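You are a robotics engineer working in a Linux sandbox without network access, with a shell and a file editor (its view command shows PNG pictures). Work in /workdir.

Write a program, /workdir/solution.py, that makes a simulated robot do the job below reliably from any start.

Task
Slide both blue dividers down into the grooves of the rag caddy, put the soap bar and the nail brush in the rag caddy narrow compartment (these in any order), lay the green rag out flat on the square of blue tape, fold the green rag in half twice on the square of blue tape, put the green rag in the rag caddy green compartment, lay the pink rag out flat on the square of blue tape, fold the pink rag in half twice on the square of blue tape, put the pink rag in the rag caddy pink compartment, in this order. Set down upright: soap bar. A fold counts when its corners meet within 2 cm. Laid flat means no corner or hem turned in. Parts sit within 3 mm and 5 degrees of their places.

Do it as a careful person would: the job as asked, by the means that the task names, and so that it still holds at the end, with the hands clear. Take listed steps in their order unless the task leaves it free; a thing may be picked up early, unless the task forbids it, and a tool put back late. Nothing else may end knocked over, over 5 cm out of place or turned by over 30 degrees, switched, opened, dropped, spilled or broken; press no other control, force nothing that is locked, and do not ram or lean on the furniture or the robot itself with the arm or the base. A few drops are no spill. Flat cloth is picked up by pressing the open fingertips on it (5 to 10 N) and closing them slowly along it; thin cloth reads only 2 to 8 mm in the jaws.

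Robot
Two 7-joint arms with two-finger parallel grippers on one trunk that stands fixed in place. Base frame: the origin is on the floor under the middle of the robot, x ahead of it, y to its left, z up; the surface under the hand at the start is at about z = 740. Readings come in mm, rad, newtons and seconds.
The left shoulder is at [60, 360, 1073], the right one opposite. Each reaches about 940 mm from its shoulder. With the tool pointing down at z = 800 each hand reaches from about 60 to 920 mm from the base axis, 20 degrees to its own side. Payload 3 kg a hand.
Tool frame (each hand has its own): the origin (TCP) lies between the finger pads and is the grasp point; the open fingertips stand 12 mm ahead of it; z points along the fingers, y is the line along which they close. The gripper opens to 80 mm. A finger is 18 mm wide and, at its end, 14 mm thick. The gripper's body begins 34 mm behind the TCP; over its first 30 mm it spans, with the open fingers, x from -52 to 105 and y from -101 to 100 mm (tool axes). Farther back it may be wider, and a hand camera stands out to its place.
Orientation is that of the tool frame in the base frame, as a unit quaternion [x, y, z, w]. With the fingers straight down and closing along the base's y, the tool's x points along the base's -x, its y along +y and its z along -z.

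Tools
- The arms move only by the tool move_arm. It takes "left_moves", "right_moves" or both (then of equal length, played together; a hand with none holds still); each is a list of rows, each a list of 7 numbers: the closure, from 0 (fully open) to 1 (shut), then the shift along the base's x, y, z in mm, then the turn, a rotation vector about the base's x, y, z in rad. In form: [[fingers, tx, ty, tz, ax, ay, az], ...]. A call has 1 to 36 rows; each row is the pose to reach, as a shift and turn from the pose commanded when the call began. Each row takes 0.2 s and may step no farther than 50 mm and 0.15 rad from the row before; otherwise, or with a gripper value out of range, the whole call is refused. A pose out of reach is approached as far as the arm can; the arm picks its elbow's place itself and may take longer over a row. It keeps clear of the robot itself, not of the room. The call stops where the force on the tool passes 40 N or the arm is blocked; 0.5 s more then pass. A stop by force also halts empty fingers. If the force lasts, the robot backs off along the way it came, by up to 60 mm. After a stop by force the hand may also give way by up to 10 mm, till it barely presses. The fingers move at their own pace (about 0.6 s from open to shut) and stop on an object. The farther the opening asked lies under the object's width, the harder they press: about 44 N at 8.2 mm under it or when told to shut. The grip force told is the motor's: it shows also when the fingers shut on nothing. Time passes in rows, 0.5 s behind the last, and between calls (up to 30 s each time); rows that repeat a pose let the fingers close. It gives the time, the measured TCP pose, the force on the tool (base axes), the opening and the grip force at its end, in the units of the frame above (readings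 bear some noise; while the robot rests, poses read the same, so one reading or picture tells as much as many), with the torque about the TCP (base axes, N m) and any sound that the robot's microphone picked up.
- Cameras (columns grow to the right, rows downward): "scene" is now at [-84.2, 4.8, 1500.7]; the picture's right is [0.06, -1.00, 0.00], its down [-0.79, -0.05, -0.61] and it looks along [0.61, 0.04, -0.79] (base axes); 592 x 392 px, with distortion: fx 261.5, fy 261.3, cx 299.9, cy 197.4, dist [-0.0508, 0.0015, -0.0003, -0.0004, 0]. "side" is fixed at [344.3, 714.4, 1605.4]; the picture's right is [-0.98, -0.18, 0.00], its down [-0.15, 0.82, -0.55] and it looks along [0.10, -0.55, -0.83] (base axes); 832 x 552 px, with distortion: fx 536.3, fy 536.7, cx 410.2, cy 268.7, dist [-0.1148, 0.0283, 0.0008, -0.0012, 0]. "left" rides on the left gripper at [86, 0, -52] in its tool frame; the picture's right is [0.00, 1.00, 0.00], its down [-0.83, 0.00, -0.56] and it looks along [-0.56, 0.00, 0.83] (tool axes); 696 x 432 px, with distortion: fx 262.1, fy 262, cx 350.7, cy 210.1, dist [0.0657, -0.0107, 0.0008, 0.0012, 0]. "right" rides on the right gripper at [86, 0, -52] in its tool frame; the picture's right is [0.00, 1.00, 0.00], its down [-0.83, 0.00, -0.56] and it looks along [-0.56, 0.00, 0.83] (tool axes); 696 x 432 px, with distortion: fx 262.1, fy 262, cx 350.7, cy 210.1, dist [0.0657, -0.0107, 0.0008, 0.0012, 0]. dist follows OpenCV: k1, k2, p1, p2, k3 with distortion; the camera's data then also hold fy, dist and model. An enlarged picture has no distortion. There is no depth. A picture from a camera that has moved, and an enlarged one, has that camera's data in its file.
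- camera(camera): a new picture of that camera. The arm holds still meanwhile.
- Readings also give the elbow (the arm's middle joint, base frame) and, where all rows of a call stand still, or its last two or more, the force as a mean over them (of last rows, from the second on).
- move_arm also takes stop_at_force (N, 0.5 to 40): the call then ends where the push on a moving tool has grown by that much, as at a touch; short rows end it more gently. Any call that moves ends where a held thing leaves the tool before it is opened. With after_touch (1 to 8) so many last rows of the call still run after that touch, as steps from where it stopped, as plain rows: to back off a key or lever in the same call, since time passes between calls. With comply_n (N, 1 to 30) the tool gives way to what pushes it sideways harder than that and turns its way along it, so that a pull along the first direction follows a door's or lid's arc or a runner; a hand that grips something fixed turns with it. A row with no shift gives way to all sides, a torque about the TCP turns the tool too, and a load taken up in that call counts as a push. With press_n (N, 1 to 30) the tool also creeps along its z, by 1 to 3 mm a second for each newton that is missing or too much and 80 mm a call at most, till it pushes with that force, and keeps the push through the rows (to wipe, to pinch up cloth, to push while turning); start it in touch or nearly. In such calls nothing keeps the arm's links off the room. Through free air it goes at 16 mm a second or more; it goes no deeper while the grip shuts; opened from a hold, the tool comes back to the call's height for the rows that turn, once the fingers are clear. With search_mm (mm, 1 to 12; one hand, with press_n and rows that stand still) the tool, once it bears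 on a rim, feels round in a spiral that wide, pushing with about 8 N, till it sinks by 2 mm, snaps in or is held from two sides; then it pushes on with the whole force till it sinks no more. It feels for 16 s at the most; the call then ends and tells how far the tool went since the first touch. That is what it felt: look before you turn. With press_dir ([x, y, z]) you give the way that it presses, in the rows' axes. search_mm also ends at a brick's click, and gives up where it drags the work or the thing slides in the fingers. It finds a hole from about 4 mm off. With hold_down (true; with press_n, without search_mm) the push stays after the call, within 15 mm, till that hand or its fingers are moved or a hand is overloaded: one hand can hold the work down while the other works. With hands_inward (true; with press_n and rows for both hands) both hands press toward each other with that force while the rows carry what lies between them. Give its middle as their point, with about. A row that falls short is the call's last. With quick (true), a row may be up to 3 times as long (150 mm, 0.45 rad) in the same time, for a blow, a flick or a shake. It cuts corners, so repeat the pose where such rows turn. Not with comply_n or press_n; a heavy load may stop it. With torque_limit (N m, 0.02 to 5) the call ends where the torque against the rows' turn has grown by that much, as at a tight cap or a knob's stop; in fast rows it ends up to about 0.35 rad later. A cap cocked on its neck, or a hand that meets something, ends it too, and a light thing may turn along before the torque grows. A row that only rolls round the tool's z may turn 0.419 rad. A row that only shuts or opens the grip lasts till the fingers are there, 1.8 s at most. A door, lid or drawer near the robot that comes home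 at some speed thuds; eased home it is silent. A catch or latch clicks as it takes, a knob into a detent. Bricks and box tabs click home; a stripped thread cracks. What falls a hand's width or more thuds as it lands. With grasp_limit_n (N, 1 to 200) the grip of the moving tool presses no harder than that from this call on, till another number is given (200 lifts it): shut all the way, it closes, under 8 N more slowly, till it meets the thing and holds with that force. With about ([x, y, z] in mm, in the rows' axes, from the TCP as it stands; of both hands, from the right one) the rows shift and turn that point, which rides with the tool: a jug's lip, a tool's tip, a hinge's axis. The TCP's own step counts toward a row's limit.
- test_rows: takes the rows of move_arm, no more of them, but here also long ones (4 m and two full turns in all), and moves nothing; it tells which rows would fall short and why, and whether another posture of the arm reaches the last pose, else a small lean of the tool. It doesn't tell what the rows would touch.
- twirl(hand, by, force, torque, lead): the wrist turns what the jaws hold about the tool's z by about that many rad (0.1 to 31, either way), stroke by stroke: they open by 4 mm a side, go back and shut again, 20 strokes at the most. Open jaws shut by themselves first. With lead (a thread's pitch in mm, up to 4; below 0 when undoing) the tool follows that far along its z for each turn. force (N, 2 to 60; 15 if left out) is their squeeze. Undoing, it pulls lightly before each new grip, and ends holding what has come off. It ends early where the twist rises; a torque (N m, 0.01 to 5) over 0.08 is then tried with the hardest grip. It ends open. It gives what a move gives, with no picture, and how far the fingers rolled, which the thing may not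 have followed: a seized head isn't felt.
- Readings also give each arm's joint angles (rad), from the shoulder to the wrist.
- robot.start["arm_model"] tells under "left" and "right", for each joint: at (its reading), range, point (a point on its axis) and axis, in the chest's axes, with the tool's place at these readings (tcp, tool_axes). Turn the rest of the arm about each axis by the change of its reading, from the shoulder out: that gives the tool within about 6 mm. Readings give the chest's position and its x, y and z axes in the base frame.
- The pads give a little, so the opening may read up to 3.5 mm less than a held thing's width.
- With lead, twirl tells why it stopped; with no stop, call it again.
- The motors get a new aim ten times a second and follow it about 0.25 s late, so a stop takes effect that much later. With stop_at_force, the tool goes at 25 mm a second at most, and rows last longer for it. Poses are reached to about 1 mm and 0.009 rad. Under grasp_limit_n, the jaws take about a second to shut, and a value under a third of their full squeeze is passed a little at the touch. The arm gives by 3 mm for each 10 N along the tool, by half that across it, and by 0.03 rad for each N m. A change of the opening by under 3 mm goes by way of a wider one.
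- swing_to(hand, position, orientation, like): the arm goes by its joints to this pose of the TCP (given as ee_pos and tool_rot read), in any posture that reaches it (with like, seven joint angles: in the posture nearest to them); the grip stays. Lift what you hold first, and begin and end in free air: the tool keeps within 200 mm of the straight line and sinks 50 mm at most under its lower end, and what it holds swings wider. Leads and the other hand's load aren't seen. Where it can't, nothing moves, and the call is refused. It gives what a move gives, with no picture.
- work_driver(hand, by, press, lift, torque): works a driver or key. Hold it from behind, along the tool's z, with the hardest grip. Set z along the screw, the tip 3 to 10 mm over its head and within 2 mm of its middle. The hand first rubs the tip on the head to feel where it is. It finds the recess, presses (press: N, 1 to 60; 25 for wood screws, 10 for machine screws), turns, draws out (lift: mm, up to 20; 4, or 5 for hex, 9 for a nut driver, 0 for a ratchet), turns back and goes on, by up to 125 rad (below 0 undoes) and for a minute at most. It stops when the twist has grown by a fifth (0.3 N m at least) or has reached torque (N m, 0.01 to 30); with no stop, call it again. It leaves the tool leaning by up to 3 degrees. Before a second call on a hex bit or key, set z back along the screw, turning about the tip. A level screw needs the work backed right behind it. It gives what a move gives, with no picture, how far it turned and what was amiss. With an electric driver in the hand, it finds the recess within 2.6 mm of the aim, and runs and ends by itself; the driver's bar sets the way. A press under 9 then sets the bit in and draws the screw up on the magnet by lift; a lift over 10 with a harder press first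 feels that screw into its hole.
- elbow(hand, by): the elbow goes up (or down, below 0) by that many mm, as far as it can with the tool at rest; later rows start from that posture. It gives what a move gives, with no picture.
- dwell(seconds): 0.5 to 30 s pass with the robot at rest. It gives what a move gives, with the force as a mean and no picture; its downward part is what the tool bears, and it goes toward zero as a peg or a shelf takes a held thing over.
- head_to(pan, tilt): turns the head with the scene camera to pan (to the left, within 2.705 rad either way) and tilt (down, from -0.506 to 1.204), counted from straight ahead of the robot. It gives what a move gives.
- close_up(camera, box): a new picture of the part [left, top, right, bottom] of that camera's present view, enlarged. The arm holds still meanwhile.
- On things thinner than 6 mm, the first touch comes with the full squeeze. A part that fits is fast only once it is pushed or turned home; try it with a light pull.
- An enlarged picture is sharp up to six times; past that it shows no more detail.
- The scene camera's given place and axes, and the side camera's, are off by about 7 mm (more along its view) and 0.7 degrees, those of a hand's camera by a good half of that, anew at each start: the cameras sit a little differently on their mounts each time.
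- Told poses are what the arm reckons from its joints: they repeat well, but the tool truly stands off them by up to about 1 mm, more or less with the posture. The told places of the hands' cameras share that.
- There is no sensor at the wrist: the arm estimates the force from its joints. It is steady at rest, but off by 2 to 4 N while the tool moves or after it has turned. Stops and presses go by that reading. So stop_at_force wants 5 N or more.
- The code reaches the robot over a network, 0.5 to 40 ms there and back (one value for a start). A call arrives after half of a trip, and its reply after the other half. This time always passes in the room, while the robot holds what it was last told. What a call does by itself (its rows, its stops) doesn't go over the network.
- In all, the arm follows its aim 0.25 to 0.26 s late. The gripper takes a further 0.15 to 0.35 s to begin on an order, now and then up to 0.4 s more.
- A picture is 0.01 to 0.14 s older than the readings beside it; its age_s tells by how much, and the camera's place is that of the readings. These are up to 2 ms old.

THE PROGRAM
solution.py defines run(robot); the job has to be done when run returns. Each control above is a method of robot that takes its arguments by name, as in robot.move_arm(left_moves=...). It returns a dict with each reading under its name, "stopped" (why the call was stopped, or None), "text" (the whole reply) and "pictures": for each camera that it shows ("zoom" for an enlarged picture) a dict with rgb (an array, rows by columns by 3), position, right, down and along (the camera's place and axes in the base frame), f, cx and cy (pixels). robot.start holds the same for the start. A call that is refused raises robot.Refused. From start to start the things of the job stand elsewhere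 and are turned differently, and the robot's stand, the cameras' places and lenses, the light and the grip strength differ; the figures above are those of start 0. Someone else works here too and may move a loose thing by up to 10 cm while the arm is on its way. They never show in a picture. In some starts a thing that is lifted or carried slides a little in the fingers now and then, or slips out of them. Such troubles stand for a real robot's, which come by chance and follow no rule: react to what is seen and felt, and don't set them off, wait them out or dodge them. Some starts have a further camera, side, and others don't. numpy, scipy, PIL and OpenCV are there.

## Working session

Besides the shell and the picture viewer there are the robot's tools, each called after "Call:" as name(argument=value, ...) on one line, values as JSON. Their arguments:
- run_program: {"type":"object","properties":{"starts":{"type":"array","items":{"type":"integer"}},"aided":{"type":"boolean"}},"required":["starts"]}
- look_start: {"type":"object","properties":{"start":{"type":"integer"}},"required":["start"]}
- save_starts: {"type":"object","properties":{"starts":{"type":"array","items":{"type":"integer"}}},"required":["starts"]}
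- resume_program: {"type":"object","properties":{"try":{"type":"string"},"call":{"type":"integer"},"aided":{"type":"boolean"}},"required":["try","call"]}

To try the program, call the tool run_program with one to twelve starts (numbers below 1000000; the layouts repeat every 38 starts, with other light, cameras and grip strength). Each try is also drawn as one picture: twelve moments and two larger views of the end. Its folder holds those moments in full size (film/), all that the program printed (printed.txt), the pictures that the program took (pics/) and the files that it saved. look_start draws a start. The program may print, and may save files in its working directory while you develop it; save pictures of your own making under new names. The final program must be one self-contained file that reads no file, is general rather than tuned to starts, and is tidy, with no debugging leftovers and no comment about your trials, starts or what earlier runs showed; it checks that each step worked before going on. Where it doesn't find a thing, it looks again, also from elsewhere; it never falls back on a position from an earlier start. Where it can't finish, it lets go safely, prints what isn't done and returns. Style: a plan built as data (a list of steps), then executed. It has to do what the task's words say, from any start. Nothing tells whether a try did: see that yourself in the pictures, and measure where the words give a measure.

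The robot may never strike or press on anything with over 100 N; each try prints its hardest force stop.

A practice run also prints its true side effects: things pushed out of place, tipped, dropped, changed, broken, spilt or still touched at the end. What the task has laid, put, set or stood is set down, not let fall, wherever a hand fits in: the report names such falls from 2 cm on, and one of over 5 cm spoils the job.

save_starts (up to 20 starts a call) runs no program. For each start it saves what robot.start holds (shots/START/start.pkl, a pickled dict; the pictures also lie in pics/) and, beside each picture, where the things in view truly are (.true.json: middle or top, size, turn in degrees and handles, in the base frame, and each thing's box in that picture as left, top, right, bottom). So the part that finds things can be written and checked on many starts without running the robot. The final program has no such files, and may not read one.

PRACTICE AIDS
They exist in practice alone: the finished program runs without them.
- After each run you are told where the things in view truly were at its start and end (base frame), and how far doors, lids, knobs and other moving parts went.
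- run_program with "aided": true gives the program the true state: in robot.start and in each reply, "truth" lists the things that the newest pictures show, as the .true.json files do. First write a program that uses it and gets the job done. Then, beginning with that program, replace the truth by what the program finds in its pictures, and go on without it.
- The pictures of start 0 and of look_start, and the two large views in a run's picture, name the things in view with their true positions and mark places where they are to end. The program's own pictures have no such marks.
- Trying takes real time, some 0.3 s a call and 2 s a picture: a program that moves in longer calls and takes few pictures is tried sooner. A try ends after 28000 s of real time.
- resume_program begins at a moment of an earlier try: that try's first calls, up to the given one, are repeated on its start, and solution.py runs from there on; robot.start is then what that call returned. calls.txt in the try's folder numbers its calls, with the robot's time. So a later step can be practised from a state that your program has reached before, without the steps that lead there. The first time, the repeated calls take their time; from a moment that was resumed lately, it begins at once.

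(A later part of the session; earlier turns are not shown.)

```bash
cd /workdir/dev; cat p7_c_flat.py; cat p7_b_hang.py; cat p9_plan.py p9_run.py
```

```text
# ---------------------------------------------------------------- laying a rag out flat

HEM_DEPTH = 26.0


def lay(rig, end, sense, hang):
    """Lays the cloth that hangs between the hands down along x, the hands leading in the given sense up to end."""
    limit = min(SHOULDER[h][0] + math.sqrt((STRETCHED - 10) ** 2 - (rig.place(h)[1] - SHOULDER[h][1]) ** 2) for h in HANDS)
    ramp = ((-hang - 80, hang + 12, 48), (-hang + 30, hang - 38, 35), (-20, 38, 35), (0, 34, 12))
    ramp = [(min(end + sense * dx, limit), TABLE + dz, pace) for dx, dz, pace in ramp]
    carry(rig, {h: [Aim((ramp[0][0], None, TABLE + hang + 35), gentle=True)] for h in HANDS}, rest=2)
    carry(rig, {h: [Aim((x, None, z), pace=pace) for x, z, pace in ramp] for h in HANDS})


def hem_spots(outline, first, second):
    """The places inside a hem, as near to its corners as may be, at which both fingers of a hand find cloth."""
    along, spots = unit(second.point - first.point), []
    for corner, way in ((first, 1), (second, -1)):
        edge = outline.stretch(*sorted((corner.index, corner.index + 45 * way)))
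        for inset in range(17, 62, 4):
            foot = edge[np.argmin(np.abs((edge - corner.point) @ along * way - inset))]
            if outline.covers(foot + (HEM_DEPTH + 20) * left_of(along) - 6 * way * along):
                break
        spots.append(foot + HEM_DEPTH * left_of(along))
    return spots


def can_pinch(grips):
    """Whether both hands get to their grips without one of them coming under the other's arm."""
    for hand, (xy, yaw) in grips.items():
        arm = np.linspace(SHOULDER[hand], xy, 30)
        if np.linalg.norm(arm - grips[OTHER[hand]][0], axis=1).min() < 125:
            return False
        if not reaches(hand, xy, 272, STRETCHED) or wrist_room(hand, xy, yaw) < 0.2:
            return False
    return True


def choose_hem(job, outline, held):
    """The best hem to lift the rag by, as its corners, the grips and the sense along x in which to lay it; or None.

    The hem that was held last, when laying in the sense held, is left to hang free this time."""
    choices = []
    for (flaw, first, second), sense in itertools.product(outline.hems(), (-1, 1)):
        slant = wrap(bearing(sense * (second.point - first.point)) - QUARTER)
        grips = {h: (xy, facing(h) + slant) for h, xy in zip(HANDS, hem_spots(outline, first, second)[::-sense])}
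        if flaw < 5.6 and abs(slant) < 1.75 and can_pinch(grips) and (sense != held or abs(slant) > 0.45):
            cost = flaw + 0.6 * abs(slant) + 0.5 * sense + job.chance.uniform(0, 0.6)
            choices.append((cost, (first.point, second.point), grips, sense))
    return min(choices, key=lambda choice: choice[0])[1:] if choices else None


def relay(job, hem, grips, sense):
    """Lifts the rag by the corners of a hem and lays it on the square or, in the sense 1, first beyond it."""
    rig = job.rig
    log('relay sense', sense, {h: (g[0], round(g[1], 2)) for h, g in grips.items()})  #D
    pinch(rig, grips, 32)
    left, right = (grips[hand][0] for hand in HANDS)
    across = unit(left - right)
    middle = right + across * ((np.mean(hem, axis=0) - right) @ across)
    offsets = {h: vec(0, (grips[h][0] - middle) @ across) for h in HANDS}
    x, y = job.station()
    start = np.r_[middle, wrap(bearing(across) - QUARTER)]
    goal = vec(x + 130, y, 0) if sense < 0 else vec(470, max(y, -70), 0)
    shares = ((0.0, 50, 20), (0.25, 150, 35), (0.5, 240, 40), (0.75, 295, 40), (1.0, 305, 40))
    poses = [(start + share * (goal - start), dz, pace) for share, dz, pace in shares]
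    carry(rig, {h: [Aim(at(to_world(p, offsets[h]), TABLE + dz), facing(h) + p[2], pace=pace) for p, dz, pace in poses]
                for h in HANDS}, rest=3)
    slack = RAG - 4 - norm(hem[1] - hem[0])
    if slack > 4:
        rig.move({h: [Aim(rig.place(h) + (0, SIGN[h] * slack / 2, 0), pace=1.2)] for h in HANDS}, stop_at_force=6)
        say(rig, f'stretched {slack:.0f} span {norm(rig.place("left") - rig.place("right")) - norm(left - right):.0f}')  #D
    dbg_side(rig, at(goal, TABLE + 305))  #D
    down = x - RAG / 2 + HEM_DEPTH + 31 if sense < 0 else 660
    lay(rig, down + 12 * sense, sense, RAG - 16)
    spread_hem(rig, down, sense)


def spread_hem(rig, down, sense):
    """Sets the held hem down backward, so that its flap is not tucked under, and wipes the pinch out as the jaws open."""
    rig.move({h: [Aim((down, None, TOUCH + 7), pace=6)] for h in HANDS})
    press(rig, {h: rig.place(h)[:2] for h in HANDS}, TOUCH)
    rig.move({h: [Aim((down + 16 * sense, None, None), gap=32, rows=4), Aim((down + 31 * sense, None, None), pace=4)]
              for h in HANDS}, rest=1)
    open_hands(rig, HANDS, 32)


def square_corners(job, outline):
    """The four corners, counterclockwise from the near left one, if the rag lies open and straight on the square."""
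    corners = outline.corners()
    if len(corners) < 4 or outline.area < 0.88 * RAG ** 2:
        return None
    corners = [max(corners, key=lambda corner: corner.point @ way) for way in ((-1, 1), (-1, -1), (1, -1), (1, 1))]
    points = np.array([corner.point for corner in corners])
    slant = wrap(bearing(points[0] + points[3] - points[1] - points[2]) - QUARTER)
    whole = min(norm(a - b) for a, b in diagonals_of(points)) > DIAGONAL - 36
    return corners if whole and abs(slant) < 0.2 and np.abs(to_own(job.square, points)).max() < TAPE_OUTER - 4 else None


def diagonals_of(points):
    """The ends of the diagonals, the left one first; the shorter diagonal comes first."""
    return sorted([points[[0, 2]], points[[3, 1]]], key=lambda ends: norm(ends[0] - ends[1]))


def unevenness(outline, corners):
    """By how much the rag misses being flat and square; up to 1 it has no corner or hem turned in."""
    pairs = list(zip(corners, corners[1:] + corners[:1]))
    short, long = (norm(a - b) for a, b in diagonals_of(np.array([corner.point for corner in corners])))
    measures = (max(corner.flaw for corner in corners), max(outline.bow(*pair) for pair in pairs) / 9,
                (RAG - min(norm(a.point - b.point) for a, b in pairs)) / 7, (1 - outline.area / RAG ** 2) / 0.03,
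                (DIAGONAL - short) / 7, (long - short) / 5.5)
    log('diagonals', round(short, 1), round(long, 1), 'measures', np.round(measures, 1))  #D
    return max(measures)


def smooth(rig, corners):
    """Draws out the ends of the rag's shorter diagonal, which takes out skew and ridges."""
    ends = dict(zip(HANDS, diagonals_of(np.array([corner.point for corner in corners]))[0]))
    diagonal = ends["left"] - ends["right"]
    way, pull = unit(diagonal), np.clip((DIAGONAL - norm(diagonal)) / 2 + 1, 3, 14)
    spots = {h: ends[h] - SIGN[h] * 24 * way for h in HANDS}
    hover(rig, {h: (spots[h], facing(h)) for h in HANDS}, 6)
    press(rig, spots, TOUCH)
    rig.move({h: [Aim((*(spots[h] + SIGN[h] * pull * way), None), pace=3)] for h in HANDS}, rest=1)
    rig.move({h: [height(TOUCH + 25, pace=15)] for h in HANDS})


def make_room(job):
    """Makes sure that the caddy and the board are out of the rags' way."""
    survey(job, job.caddy, job.board)
    place_caddy(job)
    clear_board(job)


def lay_flat(job, colour):
    """Works on the rag till it lies flat and square on the tape: opens it, lays it by a hem, and smooths it."""
    make_room(job)
    held, best, stale, pulls, ease = 0, 0.0, 0, 0, 1.0
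    for _ in range(45):
        outline = see_rag(job, colour)
        corners, share = square_corners(job, outline), outline.area / RAG ** 2
        dbg_outline(outline, colour, corners, outline.hems())  #D
        try:
            if corners:
                if unevenness(outline, corners) <= ease:
                    job.outline = outline
                    return
                if pulls < (5 if max(corner.flaw for corner in corners) < ease and share > 0.95 else 2):
                    pulls, ease = pulls + 1, min(ease + 0.04, 1.5)
                    smooth(job.rig, corners)
                    continue
            pulls, stale, best = 0, 0 if share > best + 0.04 else stale + 1, max(best, share)
            choice = share > 0.46 and stale < (6 if share > 0.85 else 2) and choose_hem(job, outline, held)
            if choice:
                relay(job, *choice)
                held = choice[2]
            else:
                best = 0.0
                open_in_air(job, outline, colour)
                held = 1
            job.rags[colour] = job.work_area()
        except Dropped:
            log('DROPPED', job.rig.width('left'), job.rig.width('right'))  #D
            recover_rag(job, colour)
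            make_room(job)
    raise Trouble(f"the {colour} rag does not come to lie flat")


def recover_rag(job, colour):
    """Empties the hands after a mishap, and finds the rag anew."""
    set_down_cloth(job)
    job.rags.pop(colour, None)
    see_rag(job, colour)


# ---------------------------------------------------------------- a hanging rag

HANG_Z = TABLE + 560
DIAGONAL = RAG * math.sqrt(2)


def hang_spot(holder):
    return vec(520, SIGN[holder] * 45, HANG_Z)


def watching(holder, level):
    """The free hand's aim at which its camera looks at the hanging rag from the given height."""
    free = OTHER[holder]
    return Aim(at(hang_spot(holder)[:2] + (0, SIGN[free] * 250), level + 61), facing(free), -1.2, 0, 80)


class Profile:
    """The hanging rag as the free hand sees it, drawn on an upright plane through the holding hand."""

    def __init__(self, rig, holder, colour):
        view = rig.look(OTHER[holder])
        state = rig.state(holder)
        self.pose, self.eye = state[[0, 1, 3]], view.place
        self.across = left_of(unit(state[:2] - view.place[:2]))
        self.offsets, self.levels = np.arange(-170, 170, 1.0), state[2] + np.arange(-390, -90, 1.0)
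        plane = np.dstack([np.broadcast_to(self.point(self.offsets), (len(self.levels), len(self.offsets), 2)),
                           np.broadcast_to(self.levels[:, None], (len(self.levels), len(self.offsets)))])
        self.rgb = view.sample(view.project(plane))
        tint = view.tint(cv2.GaussianBlur(self.rgb, (0, 0), 0.8))
        labels, _ = ndimage.label(ndimage.binary_closing(has_colour(tint, colour), iterations=2))
        under_hand = labels[-45:, 110:-110]
        if np.count_nonzero(under_hand) < 300:
            raise Dropped
        self.mask = labels == np.bincount(under_hand[under_hand > 0]).argmax()
        rows, columns = np.nonzero(self.mask)
        self.tip = at(self.point(self.offsets[columns[rows < rows[0] + 3]].mean()), self.levels[rows[0]])
        self.truth = _G['truth'].get(colour + ' rag')  #D

    def point(self, offsets):
        return self.pose[:2] + np.multiply.outer(offsets, self.across)

    def flatten(self, own):
        """Where places in the holding hand's frame show on the plane, as offset and height."""
        ways = to_world(self.pose, own) - self.eye
        ahead = unit(self.pose[:2] - self.eye[:2])
        shown = self.eye + ways * (norm(self.pose[:2] - self.eye[:2]) / (ways[..., :2] @ ahead))[..., None]
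        return np.stack([(shown[..., :2] - self.pose[:2]) @ self.across, shown[..., 2]], -1)

    def tip_miss(self, own):
        return vec((self.tip[:2] - self.pose[:2]) @ self.across, self.tip[2]) - self.flatten(own)


def scan(rig, holder, colour):
    """Turns the hanging rag before the free hand's camera. Gives its profiles and its lowest tip's own place."""
    free = OTHER[holder]
    rig.go(free, watching(holder, HANG_Z - 320), rest=1)
    level = Profile(rig, holder, colour).tip[2] + 35
    yaw = rig.state(holder)[3]
    step = math.copysign(0.52, middle_yaw(holder, hang_spot(holder)) - yaw)
    profiles = []
    for k in range(6):
        carry(rig, {holder: [Aim(hang_spot(holder), yaw + k * step, rows=8, gentle=True)],
                    free: [watching(holder, level)]}, rest=2)
        profiles.append(Profile(rig, holder, colour))
    fit = optimize.least_squares(lambda own: np.concatenate([p.tip_miss(own) for p in profiles]),
                                 vec(0, 0, level - 35), loss="soft_l1", f_scale=3.0)
    dbg_scan(profiles, fit, colour)  #D
    return profiles, fit.x


def section(profiles, tip, above):
    """The places that the rag's level cut, so far above its tip, covers in all profiles."""
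    steps = np.arange(-90, 90.1, 1.5)
    cells = np.array([tip + (x, y, above) for x in steps for y in steps])
    outside = np.zeros(len(cells))
    for profile in profiles:
        miss = np.clip(profile.tip_miss(tip), -12, 12)
        shown = profile.flatten(cells) + miss
        row = np.clip(int(profile.flatten(tip + (0, 0, above))[1] + miss[1] - profile.levels[0]), 0, len(profile.levels) - 1)
        runs, _ = ndimage.label(profile.mask[row])
        if runs.any():
            nearest = np.argmin(np.where(runs > 0, np.abs(profile.offsets - profile.flatten(tip)[0] - miss[0]), np.inf))
            run = profile.offsets[runs == runs[nearest]]
            outside = np.maximum(outside, np.maximum(run[0] - shown[:, 0], shown[:, 0] - run[-1]))
    return cells[outside <= outside.min() + 1.5, :2]


def hems_of(cut):
    """The two ends of a cut through the hanging corner, each with the way in which the cloth runs out there."""
    hull = cv2.convexHull(cut.astype(np.float32))[:, 0].astype(float)
    a, b = max(itertools.product(hull, hull), key=lambda pair: norm(pair[0] - pair[1]))
    bulge = (hull - a) @ left_of(unit(b - a))
    spine = (a + b) / 2 + left_of(unit(b - a)) * (bulge.max() + bulge.min())
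    return [(end, unit(end - spine)) for end in (a, b)]


def hem_bites(profiles, tip):
    """Places on the hems above the lowest tip that lie well off the line from the holding hand down to that tip."""
    for above in (56, 76, 96):
        axis = tip[:2] * (1 - above / (HANG_Z - tip[2]))
        ends = hems_of(section(profiles, tip, above))
        widest = max(norm(end - axis) for end, _ in ends)
        if widest >= 38:
            break
    log('   bite above', above, 'offsets', [round(norm(end - axis)) for end, _ in ends])  #D
    return [(at(end - 14 * way, tip[2] + above), way) for end, way in ends if norm(end - axis) >= min(widest, 38)]


def take_hanging(rig, holder, colour, tip, bites, gap, pitch):
    """The free hand takes the rag at one of the bites, each an own place and the own way from which to come."""
    free, spot = OTHER[holder], hang_spot(holder)
    now = rig.state(holder)[3]
    choices = [(easy_yaw(holder, spot, SIGN[free] * QUARTER - bearing(way), 2 * math.pi), own) for own, way in bites]
    yaw, own = max(choices, key=lambda c: 30 * min(wrist_room(holder, spot, c[0]), 0.4) - abs(c[0] - now))
    yaw += np.sign(now - yaw) * max(0.25 - wrist_room(holder, spot, yaw), 0)
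    carry(rig, {holder: [Aim(spot, yaw, rows=12, gentle=True)]}, rest=6)
    profile = Profile(rig, holder, colour)
    miss = np.clip(profile.tip_miss(tip), -10, 10)
    goal = to_world(profile.pose, own) + at(miss[0] * profile.across, miss[1])
    back = attitude(facing(free), pitch, 0)[:, 2]
    rig.go(free, Aim(goal - 85 * back, facing(free), pitch, 0, gap), rest=1)
    rig.go(free, Aim(goal, pace=15), rest=1)
    before = rig.look(free)  #D
    rig.go(free, Aim(gap=0))
    dbg_took(rig, free, colour, before, profile, goal, miss)  #D
    if holds_cloth(rig, free):
        return True
    rig.go(free, Aim(gap=gap))
    rig.go(free, Aim(goal - 120 * back, pace=25))
    return False


def hand_over(rig, holder):
    """Both hands hold the rag; the lower one rises to be the holder, while the other brings its end down and lets go."""
    taker = OTHER[holder]
    length = norm(rig.place(holder) - rig.place(taker))
    top, side = hang_spot(taker), vec(0, SIGN[taker], 0)
    middle = vec(top[0], 0, HANG_Z - length / 2)
    half = min(max(0.4 * length, 85), length / 2 - 8)
    carry(rig, {holder: [Aim(middle - 0.7 * half * side + (0, 0, 0.7 * half), facing(holder), -0.3, 0, pace=30),
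                         Aim(middle - half * side, pitch=-0.7, pace=30),
                         Aim(top - 35 * side - (0, 0, length - 25), pitch=-1.5, pace=30)],
                taker: [Aim(middle + 0.7 * half * side - (0, 0, 0.7 * half), pitch=-1.2, pace=30),
                        Aim(middle + half * side, pitch=-0.7, pace=30), Aim(top, pitch=0, pace=30)]})
    rig.go(holder, Aim(gap=80))
    rig.go(holder, Aim(rig.place(holder) - 60 * side - (0, 0, 30), pace=20), watching(taker, HANG_Z - 320))
    rig.call("dwell", seconds=5)
    return taker


def pick_up(job, outline):
    """Takes the rag near one of its tips, a square one by choice, and lets it hang. Returns the hand that holds it."""
    rig = job.rig
    low, high = job.bench()
    others = [p for p in job.rags.values() if p is not outline.hull] + [job.caddy.footprint(), job.board.footprint()]
    bends, inset, choices = outline.bends(24), job.chance.uniform(22, 34), []
    for index, hand in itertools.product(range(0, len(outline.edge), 4), HANDS):
        tip = outline.edge[index]
        inward = unit(outline.body[np.linalg.norm(outline.body - tip, axis=1) < 45].mean(axis=0) - tip)
        xy = tip + inset * inward
        yaw = easy_yaw(hand, xy, bearing(inward))
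        fingers = to_world(np.r_[xy, yaw], rectangle(14, 45))
        room = min([xy[1] - low[1] - 110, high[0] - xy[0] - 80] + [clearance(fingers, other) for other in others])
        strain = max(NEAREST - reach_of(hand, xy), reach_of(hand, xy) - FARTHEST, 0)
        squareness = min(bends[index], 2.6 - bends[index], 1.2)
        merit = 0.3 * norm(tip - outline.centre) + 60 * squareness + 3 * min(room, 5) - 3 * strain
        choices.append((merit - 0.05 * reach_of(hand, xy) + job.chance.uniform(0, 20), hand, xy, yaw))
    _, hand, xy, yaw = max(choices, key=lambda choice: choice[0])
    dbg_top(outline.top, 'pick ' + hand, [outline.edge], [xy])  #D
    pinch(rig, {hand: (xy, yaw)}, 42)
    spot = hang_spot(hand)
    yaw = middle_yaw(hand, spot) + math.copysign(1.3, yaw - middle_yaw(hand, spot))
    carry(rig, {hand: [Aim(at(eased(hand, xy, 295), TABLE + 75), pace=25), Aim(at(eased(hand, xy), TABLE + 240)),
                       Aim(at((eased(hand, xy) + 2 * spot[:2]) / 3, TABLE + 350))]})
    carry(rig, {hand: [Aim(spot, yaw, gentle=True)]}, rest=10)
    return hand


def spread_and_lay(job, holder):
    """Draws the rag out level between the hands and lays it down away from the robot."""
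    rig = job.rig
    taker = OTHER[holder]
    half = norm(rig.place(holder) - rig.place(taker)) / 2
    middle, side = vec(500, max(job.station()[1], -100) + 10, HANG_Z - 190), vec(0, SIGN[taker], 0)
    slant = 0.66 * half * (side - (0, 0, 1))
    carry(rig, {holder: [Aim(middle - slant, pace=30), Aim(middle - (half - 2) * side, pace=30)],
                taker: [Aim(middle + slant, pitch=-0.9, pace=30), Aim(middle + (half - 2) * side, pitch=0, pace=30)]},
          rest=4)
    dbg_side(rig, middle)  #D
    lay(rig, 685, 1, 225)
    rig.move({h: [height(TABLE + 24, pace=8)] for h in HANDS})
    open_hands(rig, HANDS, 36)


def open_in_air(job, outline, colour):
    """Hangs the rag by a corner, takes a hem near the opposite one and lays it with two clean corners showing."""
    rig = job.rig
    holder, changes = pick_up(job, outline), 0
    for _ in range(6):
        profiles, tip = scan(rig, holder, colour)
        if HANG_Z - tip[2] > DIAGONAL - 42 - 15 * changes:
            if take_hanging(rig, holder, colour, tip, hem_bites(profiles, tip), 44, -1.57):
                spread_and_lay(job, holder)
                return
        else:
            cut = section(profiles, tip, 17)
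            way = unit(np.subtract(*[end for end, _ in hems_of(section(profiles, tip, 30))]))
            bites = [(at(cut.mean(axis=0), tip[2] + 17), side * way) for side in (-1, 1)]
            if take_hanging(rig, holder, colour, tip, bites, 64, -1.85):
                holder, changes = hand_over(rig, holder), changes + 1
    raise Dropped


# ---------------------------------------------------------------- the plan

# If a step fails, the work is taken up again back steps before it, till the step has had its tries.
Step = collections.namedtuple("Step", "title action arguments back tries", defaults=((), 0, 2))


def take_stock(job):
    survey(job, job.caddy, job.board)
    for colour in MATS:
        sight_rag(job, colour)


def make_plan(job):
    plan = [
        Step("find the square of tape", find_square),
        Step("find the caddy, the board and the rags", take_stock),
        Step("slide the caddy clear of the square", place_caddy),
        Step("bring the board within reach", fetch_board),
        Step("measure the caddy", learn_caddy),
        Step("slide the first divider into its grooves", install, (job.dividers[0], seat_divider, GROOVES[0])),
        Step("slide the second divider into its grooves", install, (job.dividers[1], seat_divider, GROOVES[1])),
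        Step("put the nail brush in the narrow compartment", install, (job.brush, stand_brush, -22.0)),
        Step("stand the soap bar in the narrow compartment", install, (job.soap, stand_soap, 33.0)),
    ]
    for colour in ("green", "pink"):
        plan += [
            Step(f"lay the {colour} rag out flat", lay_flat, (colour,)),
            Step(f"fold the {colour} rag in half", fold_once, (colour,), 1, 6),
            Step(f"fold the {colour} rag in half again", fold_again, (colour,), 2, 6),
            Step(f"put the {colour} rag in its compartment", stow, (colour,), 3, 4),
        ]
    return plan + [Step("slide the board and the caddy back", put_back)]


def let_go(job, step):
    """Sets down whatever the hands hold after a step has failed, and takes them away."""
    if step.action in (lay_flat, fold_once, fold_again, stow):
        set_down_cloth(job)
        job.rags.pop(step.arguments[0], None)
    elif step.action is install:
        empty_hands(job)
    else:
        open_hands(job.rig, HANDS, 80)
    job.rig.park()


def attempt(job, action, *arguments):
    """Runs an action. Returns what went wrong, or None."""
    try:
        action(job, *arguments)
    except Dropped:
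        log('SETBACK', action.__name__, job.rig.width('left'), job.rig.width('right'))  #D
        return "the thing slipped, or did not come to lie as it should"
    except Exception as error:
        import traceback; log('TROUBLE' if isinstance(error, Trouble) else 'CRASH ' + traceback.format_exc(), error)  #D
        return str(error) or type(error).__name__
    return None


def run(robot):
    dbg_truth(robot.start)  #D
    job = Job(robot)
    _G['job'] = job  #D
    plan, failures, index = make_plan(job), collections.Counter(), 0
    while index < len(plan):
        step = plan[index]
        log('=====', step.title); dbg_state(job)  #D
        fault = attempt(job, step.action, *step.arguments)
        if fault is None:
            index += 1
            continue
        attempt(job, let_go, step)
        failures[index] += 1
        if failures[index] >= step.tries:
            print(f"Stopped at '{step.title}': {fault}.")
            print("Not done:", "; ".join(later.title for later in plan[index:-1] or plan[-1:]) + ".")
            if index < len(plan) - 1 and attempt(job, put_back):
                print(f"Also not done: {plan[-1].title}.")
            break
        index -= step.back
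    job.rig.park()
    job.rig.look('scene'); log('done'); dbg_end(job)  #D
_run = run  #D
def run(robot):  #D
    try: _run(robot)  #D
    except Cap: pass  #D
```

```bash
cd /workdir/dev; sed -n '/^def twist/,/^def [a-z]*(/p' xlib.py | head -30; sed -n '/^def inv4/,$p' xlib.py; cat x2.py res_run.py; cat p2_rig.py
```

```text
def twist(rig, hand):
    return np.array(rig.reading[hand + '_torque'][:2]) @ heading(rig.state(hand)[3])


def inv3(job, colour, gap=80, push=5.0, off=(0, 0), pre=0.5, insets=(-116.0, -26.0), rows=1, end=(125, 34), last=0.5, gain=0.04, half=30, rise=4, seed=None):
    rig, hem = job.rig, hem_of_strip(job.outline, colour)
    insets = dict(zip(HANDS, insets)); off = dict(zip(HANDS, off))
    yaws = {"left": 0.0, "right": math.pi}
    rig.look('scene'); tell('strip', colour, hem)
    grips = {h: (to_world(hem, vec(insets[h], off[h])), yaws[h] + hem[2]) for h in HANDS}
    hover(rig, grips, seed[0] if seed else gap, -0.38)
    if seed:
        press(rig, {h: grips[h][0] for h in HANDS}, touch_level(-0.38) - seed[2])
        rig.move({h: [Aim(roll=rig.state(h)[5] + gain * twist(rig, h))] for h in HANDS}, rest=1)
        rig.move({h: [Aim(gap=seed[1])] for h in HANDS}); log('widths seed', [rig.width(h) for h in HANDS])

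        rig.move({h: [Aim(gap=seed[0])] for h in HANDS})
        rig.move({h: [height(touch_level(-0.38) + 14, pace=8), Aim(gap=gap)] for h in HANDS}, rest=2)
        rig.look('right'); tell('open seeded', colour, hem)
    def state(tag): log(tag, *[f"| {h[0]} F{rig.force(h)} T{twist(rig, h):.2f} roll {rig.state(h)[5]:.4f} w{rig.width(h)} at {to_own(hem, rig.place(h)[:2])}" for h in HANDS])
    state('pressed0')
    press(rig, {h: grips[h][0] for h in HANDS}, touch_level(-0.38) - push)
    state('pressed1')
    for k in range(2):
        if max(abs(twist(rig, h)) for h in HANDS) < 0.12: break
        rig.move({h: [Aim(roll=rig.state(h)[5] + gain * twist(rig, h))] for h in HANDS}, rest=1)
        state('pressed2')
    rig.move({h: [Aim(gap=half)] for h in HANDS})
    state('widths'); hand_shot(job, 'right', 'half')
    rig.move({h: [height(rig.place(h)[2] + push + rise, pace=3), Aim()] for h in HANDS})
def inv4(job, colour, push=3.5, off=0, pre=0.5, insets=(-114.0, -24.0), end=(125, 34), gain=0.04, half=28, rise=3, lead=None, seed=None):
    rig, hem = job.rig, hem_of_strip(job.outline, colour)
    insets = dict(zip(HANDS, insets))
    yaws = {"left": 0.0, "right": math.pi}
    grips = {h: (to_world(hem, vec(insets[h], off)), yaws[h] + hem[2]) for h in HANDS}
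    level = touch_level(-0.38)
    def bear(hands, push):
        press(rig, {h: grips[h][0] for h in hands}, level - push)
        rig.move({h: [Aim(roll=rig.state(h)[5] + gain * twist(rig, h))] for h in hands}, rest=1)
    hover(rig, grips, seed[0] if seed else 80, -0.38)
    if seed:
        bear(HANDS, 2.5)
        rig.move({h: [Aim(gap=0)] for h in HANDS}); log('widths seed', [rig.width(h) for h in HANDS])
        rig.move({h: [Aim(gap=seed[1])] for h in HANDS})
        rig.move({h: [height(level + 14, pace=8), Aim(gap=80)] for h in HANDS}, rest=2)
        bear(HANDS, push)
    else:
        bear(['left'], push)
        rig.go('left', Aim(gap=lead))
        bear(['right'], push)
    hand_shot(job, 'right', 'seeded'); tell('open seeded', colour, hem)
    rig.move({h: [Aim(gap=half)] for h in HANDS})
    hand_shot(job, 'right', 'half')
    rig.move({h: [height(rig.place(h)[2] + push + rise, pace=3), Aim()] for h in HANDS})
    rig.move({h: [Aim(gap=0)] for h in HANDS}); log('widths', [rig.width(h) for h in HANDS])
    hand_shot(job, 'right', 'pinched'); tell('pinched', colour, hem)
    y = job.square[1] - 15; top = 138
    ramp = ((-130, top - 14, pre), (20, top - 46, pre), (80, 64, pre), (*end, pre))
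    carry(rig, {h: [height(TABLE + 60, pace=25), height(TABLE + top, pace=35),
                    Aim((hem[0] + insets[h], y - 130, None), yaws[h], roll=-SIGN[h] * pre, pace=30), Aim(rows=2)] +
                   [Aim((None, y + dy, TABLE + dz), roll=-SIGN[h] * roll, pace=25) for dy, dz, roll in ramp] for h in HANDS})
    rig.move({h: [Aim(gap=24)] for h in HANDS})
    rig.move({h: [Aim((None, y + end[0] + 40, TABLE + 55), pace=12), height(TABLE + 90, roll=0, pace=20)] for h in HANDS})
    rig.look('right'); tell('open', colour, vec(hem[0], y, 0))
    dbg_spread('INVERTED', colour)

def exp(job, tag):
    colour = 'green'
    options = [dict(lead=50, off=-2), dict(seed=(30, 46), off=-2), dict(lead=30, off=2)][variant(3)]
    log('variant', options)
    job.rags[colour] = rectangle(90, 150, job.station()); job.outline = see_rag(job, colour)
    inv4(job, colour, **options)
_STATES = {338.4: ('045:2:174', {'fix': {'left': [0.004706589255412701, -0.0010571253733147833, 0.0054523829142139385, -0.110120632370593, -0.2100926912242362, 2.2557035482488224], 'right': [0.0052096464170807814, -0.0016773059332157471, 0.0031352272733228227, -3.5187024992577474, -1.2837559624010344, -2.6018445876515544], 'scene': [-0.004325480299879177, 0.005212444230498308, 0.02152410261422707, 10.920247388018055, -7.287484042079932, 7.72675371386264]}, 'wood': {'left': [0.1792621612548828, -0.35091638565063477], 'right': [0.21446895599365234, -0.36216115951538086], 'scene': [0.15853357315063477, -0.34435606002807617]}, 'gap': {'left': 5.3, 'right': 6.1}, 'square': [439.94081783530936, -139.19956978589835, 0.0031987711019719595], 'things': [([457.91200049160335, 326.2880749873531, 3.1315461409105105], [420.6870755562056, 227.05347217870244, 3.126218627321475]), ([835.6166384408094, -301.57156294552976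, 0.7112601662404311], [695.5483481757684, -161.67452679454018, 0.7085981421979095])]})}

def run(robot):
    dbg_truth(robot.start)
    job = Job(robot); rig = job.rig
    tag, st = _STATES[min(_STATES, key=lambda t: abs(t - robot.start['clock']))]
    rig.fix = {k: np.array(v) for k, v in st['fix'].items()}; rig.wood = {k: np.array(v) for k, v in st['wood'].items()}
    job.square = np.array(st['square'])
    rig.gap = {h: (0.0 if rig.reading[h + '_grip_force'] > 5 else rig.width(h)) for h in HANDS}
    for t, (p, h) in zip((job.caddy, job.board), st['things']):
        t.pose, t.home = (None if v is None else np.array(v) for v in (p, h))
    rig.look('scene'); dbg_state(job); _G['states']['local'] = 1 if 0 else None; del _G['states']['local']
    try: exp(job, tag)
    except Exception:
        import traceback; log(traceback.format_exc()); print('CRASH')
    log('done')



# ---------------------------------------------------------------- the robot

NEAREST, FARTHEST, STRETCHED = 340.0, 770.0, 795.0
TRAVEL = TABLE + 150
AT_EASE = [-0.4, -0.1, 0.4, 2.0, 0.0, 1.3, -0.1]


def reach_of(hand, xy):
    return norm(np.asarray(xy)[:2] - SHOULDER[hand])


def reaches(hand, xy, near=NEAREST, far=FARTHEST):
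    return near <= reach_of(hand, xy) <= far


def within_reach(hand, xy):
    outward = np.asarray(xy)[:2] - SHOULDER[hand]
    return SHOULDER[hand] + unit(outward) * np.clip(norm(outward), NEAREST + 20, FARTHEST - 20)


def eased(hand, xy, radius=NEAREST):
    """The place, moved ahead as far as it takes to keep the radius from the shoulder."""
    aside = xy[1] - SHOULDER[hand][1]
    return vec(max(xy[0], SHOULDER[hand][0] + math.sqrt(max(radius ** 2 - aside ** 2, 0))), xy[1])


def middle_yaw(hand, xy):
    """The yaw at which the last joint is in the middle of its range."""
    return bearing(np.asarray(xy)[:2] - SHOULDER[hand]) - SIGN[hand] * math.pi / 4


def wrist_room(hand, xy, yaw):
    return 2.86 - abs(yaw - middle_yaw(hand, xy))


def easy_yaw(hand, xy, yaw, period=math.pi):
    """Of the yaws that are the same but for the period, the one that suits the wrist best."""
    best = middle_yaw(hand, xy) + SIGN[hand] * (0.38 if period < 4 else 0.0)
    return best + wrap(yaw - best, period)


def facing(hand):
    """The yaw at which a hand closes along x and its camera looks toward the other hand."""
    return -SIGN[hand] * QUARTER


def lean(hand, xy, yaw):
    """Pitch and roll that stretch the arm's reach to a far point, or ease the elbow at a near one."""
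    outward = np.asarray(xy)[:2] - SHOULDER[hand]
    amount = np.interp(norm(outward), (240, 330, 780, 835, 880), (-0.3, 0, 0, 0.22, 0.55))
    ahead = heading(yaw)
    return {"pitch": -amount * unit(outward) @ ahead, "roll": amount * unit(outward) @ left_of(ahead)}


def attitude(yaw, pitch, roll):
    """Fingers down and closing across the heading yaw; pitch leans the tips toward the hand's camera."""
    return turn([0, 0, yaw]) @ turn([roll, 0, 0]) @ turn([0, pitch, 0]) @ DOWN


def angles_of(axes):
    yaw, roll, pitch = Rotation.from_matrix(axes @ DOWN).as_euler("ZXY")
    return yaw, pitch, roll


class Aim:
    """A waypoint of one hand; what is left out stays as it is.

    pace is the longest step of a row, and rows the least count of them; a gentle move starts and ends softly."""

    def __init__(self, place=None, yaw=None, pitch=None, roll=None, gap=None, pace=48.0, rows=1, gentle=False):
        self.values = list([None] * 3 if place is None else place) + [yaw, pitch, roll, gap]
        self.pace, self.rows, self.gentle = pace, rows, gentle

    def after(self, before):
        return np.array([b if v is None else v for v, b in zip(self.values, before)], float)


def height(z, **options):
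    return Aim((None, None, z), **options)


def parking(hand):
    return vec(580, SIGN[hand] * 385, TABLE + 410)


class Arm:
    """An arm's joints. They follow the tool by the least motion, so the way of the elbow can be foreseen."""

    def __init__(self, start, hand):
        model, chest = start["arm_model"][hand], frame(start["chest position"], np.transpose(start["chest axes"]))
        self.hand, self.zero, self.limits = hand, np.array(model["at"]), np.transpose(model["range"])
        self.points = carried(chest, model["point"])
        self.axes = np.array([chest[:3, :3] @ unit(axis) for axis in model["axis"]])
        self.tool = chest @ frame(model["tcp"], np.transpose(model["tool_axes"]))

    def chain(self, joints):
        """A point on each joint's axis, the axes, and the tool's frame."""
        moved, points, axes = np.eye(4), [], []
        for point, axis, rotation in zip(self.points, self.axes, turn(self.axes * (joints - self.zero)[:, None])):
            points.append(carried(moved, point))
            axes.append(moved[:3, :3] @ axis)
            moved = moved @ frame(point - rotation @ point, rotation)
        return np.array(points), np.array(axes), moved @ self.tool

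    def follow(self, joints, tool):
        points, axes, now = self.chain(joints)
        slopes = np.r_[np.cross(axes, now[:3, 3] - points).T / 1000, axes.T]
        miss = np.r_[(tool[:3, 3] - now[:3, 3]) / 1000, rotvec_of(tool[:3, :3] @ now[:3, :3].T)]
        return joints + np.clip(slopes.T @ np.linalg.solve(slopes @ slopes.T + 1e-4 * np.eye(6), miss), -0.6, 0.6)

    def elbow(self, joints):
        """The elbow's place, and how far it stands outward of the upright plane through shoulder and wrist."""
        points = self.chain(joints)[0]
        outward = SIGN[self.hand] * left_of(unit(points[5, :2] - points[0, :2]))
        return points[3], (points[3, :2] - points[0, :2]) @ outward

    def manages(self, *states):
        """Whether it gets from its parking place through the states with room in all joints and a bent wrist."""
        joints, before = np.array(AT_EASE), np.r_[parking(self.hand), 0, 0, 0]
        for state in states:
            for step in np.linspace(before, state, 9)[[*range(1, 9), 8]]:
                joints = self.follow(joints, frame(step[:3], attitude(*step[3:])))
            if self.cramped(joints) or joints[5] < 0.3 or joints[3] < 0.5:
                return False
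            before = state
        return True

    def cramped(self, joints):
        return (joints < self.limits[0] + 0.1).any() or (joints > self.limits[1] - 0.1).any()

    def strays(self, joints, wall):
        place, swivel = self.elbow(joints)
        return place[1] < wall + 115 or abs(swivel) > (60 if self.cramped(joints) else 190)


class Rig:
    """The arms and cameras, in absolute poses: place, yaw, pitch, roll and the gap between the fingers."""

    def __init__(self, robot):
        self.robot = robot
        self.reading = robot.start
        self.arms = {hand: Arm(robot.start, hand) for hand in HANDS}
        self.wall = -540.0
        self.gap = {hand: self.width(hand) for hand in HANDS}
        self.fix = {camera: np.zeros(6) for camera in HANDS + ("scene",)}
        self.wood, self.wide = {}, {}
        for camera in self.fix:
            if camera not in robot.start["pictures"]: continue  #D
            self.wide[camera] = View(robot.start["pictures"][camera], camera, self.fix[camera])
            self.wood[camera] = self.wide[camera].wood = wood_tint(self.wide[camera])

    def place(self, hand):
        return np.array(self.reading[hand + "_ee_pos"], float)

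    def tool(self, hand):
        return frame(self.place(hand), Rotation.from_quat(self.reading[hand + "_tool_rot"]).as_matrix())

    def force(self, hand):
        return np.array(self.reading[hand + "_contact_force"], float)

    def width(self, hand):
        return float(self.reading[hand + "_width"])

    def joints(self, hand):
        return np.array(self.reading[hand + "_joint angles"], float)

    def state(self, hand):
        """Place, yaw, pitch, roll and gap; the last joint tells which way round the yaw has gone."""
        yaw, pitch, roll = angles_of(self.tool(hand)[:3, :3])
        rough = bearing(self.place(hand)[:2] - SHOULDER[hand]) + SIGN[hand] * self.joints(hand)[6]
        return np.r_[self.place(hand), rough + wrap(yaw - rough), pitch, roll, self.gap[hand]]

    def call(self, control, **arguments):
        reply = getattr(self.robot, control)(**arguments)
        if "left_ee_pos" in reply:
            self.reading = reply
        dbg_reply(self, control, reply)  #D
        return reply

    def clear_rows(self, hand, track):
        """How many rows of a track the arm can follow before its elbow strays. Raises the elbow first if that may help."""
        arm = self.arms[hand]
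        for raised in (False, True):
            joints = self.joints(hand)
            for count, state in enumerate(track):
                joints = arm.follow(joints, frame(state[:3], attitude(*state[3:6])))
                if arm.strays(joints, self.wall):
                    break
            else:
                return len(track)
            log('   strays', hand, count, 'of', len(track), arm.elbow(joints), joints.round(2).tolist(), 'now', arm.elbow(self.joints(hand))[1].round())  #D
            if raised or abs(arm.elbow(self.joints(hand))[1]) < 20:
                return max(count, 3)
            self.call("elbow", hand=hand, by=300)

    def move(self, paths, rest=0, **options):
        """Takes each hand in paths through its list of aims, in step. Returns why it stopped, or None."""
        tracks = {hand: [self.state(hand)] for hand in paths}
        for index in range(max(len(path) for path in paths.values())):
            aims = {hand: path[index] if index < len(path) else Aim() for hand, path in paths.items()}
            changes = {hand: aim.after(tracks[hand][-1]) - tracks[hand][-1] for hand, aim in aims.items()}
            gentle = any(aim.gentle for aim in aims.values())
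            steps = max(max(norm(c[:3]) / aims[h].pace, (norm(c[3:5]) + abs(c[5])) / 0.14) for h, c in changes.items())
            count = max(math.ceil(steps * (1.9 if gentle else 1)), *(aim.rows for aim in aims.values()))
            shares = np.arange(1, count + 1) / count
            if gentle:
                shares = shares ** 3 * (10 - 15 * shares + 6 * shares ** 2)
            for hand, track in tracks.items():
                track += list(track[-1] + shares[:, None] * changes[hand])
        for track in tracks.values():
            track += [track[-1]] * rest
        while any(len(track) > 1 for track in tracks.values()):
            count, rows = min(self.clear_rows(hand, track[1:37]) for hand, track in tracks.items()), {}
            for hand, track in tracks.items():
                origin, part = track[0], track[1:count + 1]
                del track[:len(part)]
                rows[hand + "_moves"] = [
                    [float(np.clip(1 - s[6] / 80, 0, 1)), *(s[:3] - origin[:3]).tolist(),
                     *rotvec_of(attitude(*s[3:6]) @ attitude(*origin[3:6]).T).tolist()] for s in part]
                self.gap[hand] = part[-1][6]
            stopped = self.call("move_arm", **rows, **options)["stopped"]
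            if stopped:
                return stopped
        return None

    def go(self, hand, *aims, **options):
        return self.move({hand: list(aims)}, **options)

    def aim_at(self, hand, tool, **options):
        """The aim that brings the tool to a frame, by the shorter way round."""
        yaw, pitch, roll = angles_of(tool[:3, :3])
        return Aim(tool[:3, 3], easy_yaw(hand, tool[:3, 3], yaw, 2 * math.pi), pitch, roll, **options)

    def travel(self, hand, xy, z, yaw, pitch=0.0, roll=0.0, gap=None, pace=48.0):
        """Rises clear of the things on the table, crosses over and comes down at the place."""
        start = self.place(hand)
        level = max(z, min(start[2], TRAVEL + 60), TRAVEL if norm(start[:2] - xy[:2]) > 30 else 0)
        aims = [height(level, pace=pace)] if start[2] < level - 20 and start[2] < TRAVEL else []
        middle = (start[:2] + xy[:2]) / 2
        if reach_of(hand, middle) < NEAREST and norm(start[:2] - xy[:2]) > 150:
            aims.append(Aim(at(within_reach(hand, middle), level), pace=pace))
        aims.append(Aim(at(xy, level), yaw, pitch, roll, gap, pace))
        if level > z:
            aims.append(height(z, pace=pace))
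        return self.go(hand, *aims, rest=1)

    def park(self, *hands):
        """Raises the hands out of the scene camera's way and brings strayed elbows back."""
        spots = {hand: parking(hand) for hand in hands or HANDS}
        away = [hand for hand, spot in spots.items() if norm(self.place(hand) - spot) > 15]
        if away:
            self.move({h: [Aim(at(eased(h, self.place(h)), max(self.place(h)[2], TRAVEL))),
                           Aim(at(eased(h, self.place(h)[:2] + (0, SIGN[h] * 70)), max(self.place(h)[2], TRAVEL + 60))),
                           Aim(spots[h], 0, 0, 0)] for h in away})
        for hand in away:
            if np.abs(self.joints(hand) - AT_EASE).max() > 0.45:
                try:
                    self.call("swing_to", hand=hand, position=spots[hand].tolist(), orientation=[0, 1, 0, 0], like=AT_EASE)
                except self.robot.Refused:
                    pass

    def look(self, camera):
        picture = self.call("camera", camera=camera)["pictures"][camera]
        self.wide[camera] = View(picture, camera, self.fix[camera], self.wood[camera])
        return self.wide[camera]

    def zoom(self, camera, points):
        """A close-up that takes in the points. A hand's camera must have had a look from its present pose."""
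        wide = self.wide[camera]
        wide.correct(self.fix[camera])
        pixels = wide.project(points).reshape(-1, 2)
        low, high = pixels.min(axis=0), pixels.max(axis=0)
        half = wide.size / 2 * np.clip(np.max((high - low + 4) / wide.size), 1 / 6, 1)
        middle = np.clip((low + high) / 2, half, wide.size - half)
        box = [int(v) for v in np.r_[np.floor(middle - half), np.floor(middle + half)]]
        picture = self.call("close_up", camera=camera, box=box)["pictures"]["zoom"]
        return View(picture, camera, self.fix[camera], self.wood[camera])

    def overview(self, low, high):
        """The scene camera's close-up of a part of the table."""
        low, high = np.asarray(low, float), np.asarray(high, float)
        return self.zoom("scene", box_corners(at((high - low) / 2, 15), at((low + high) / 2, TABLE + 15)))
```

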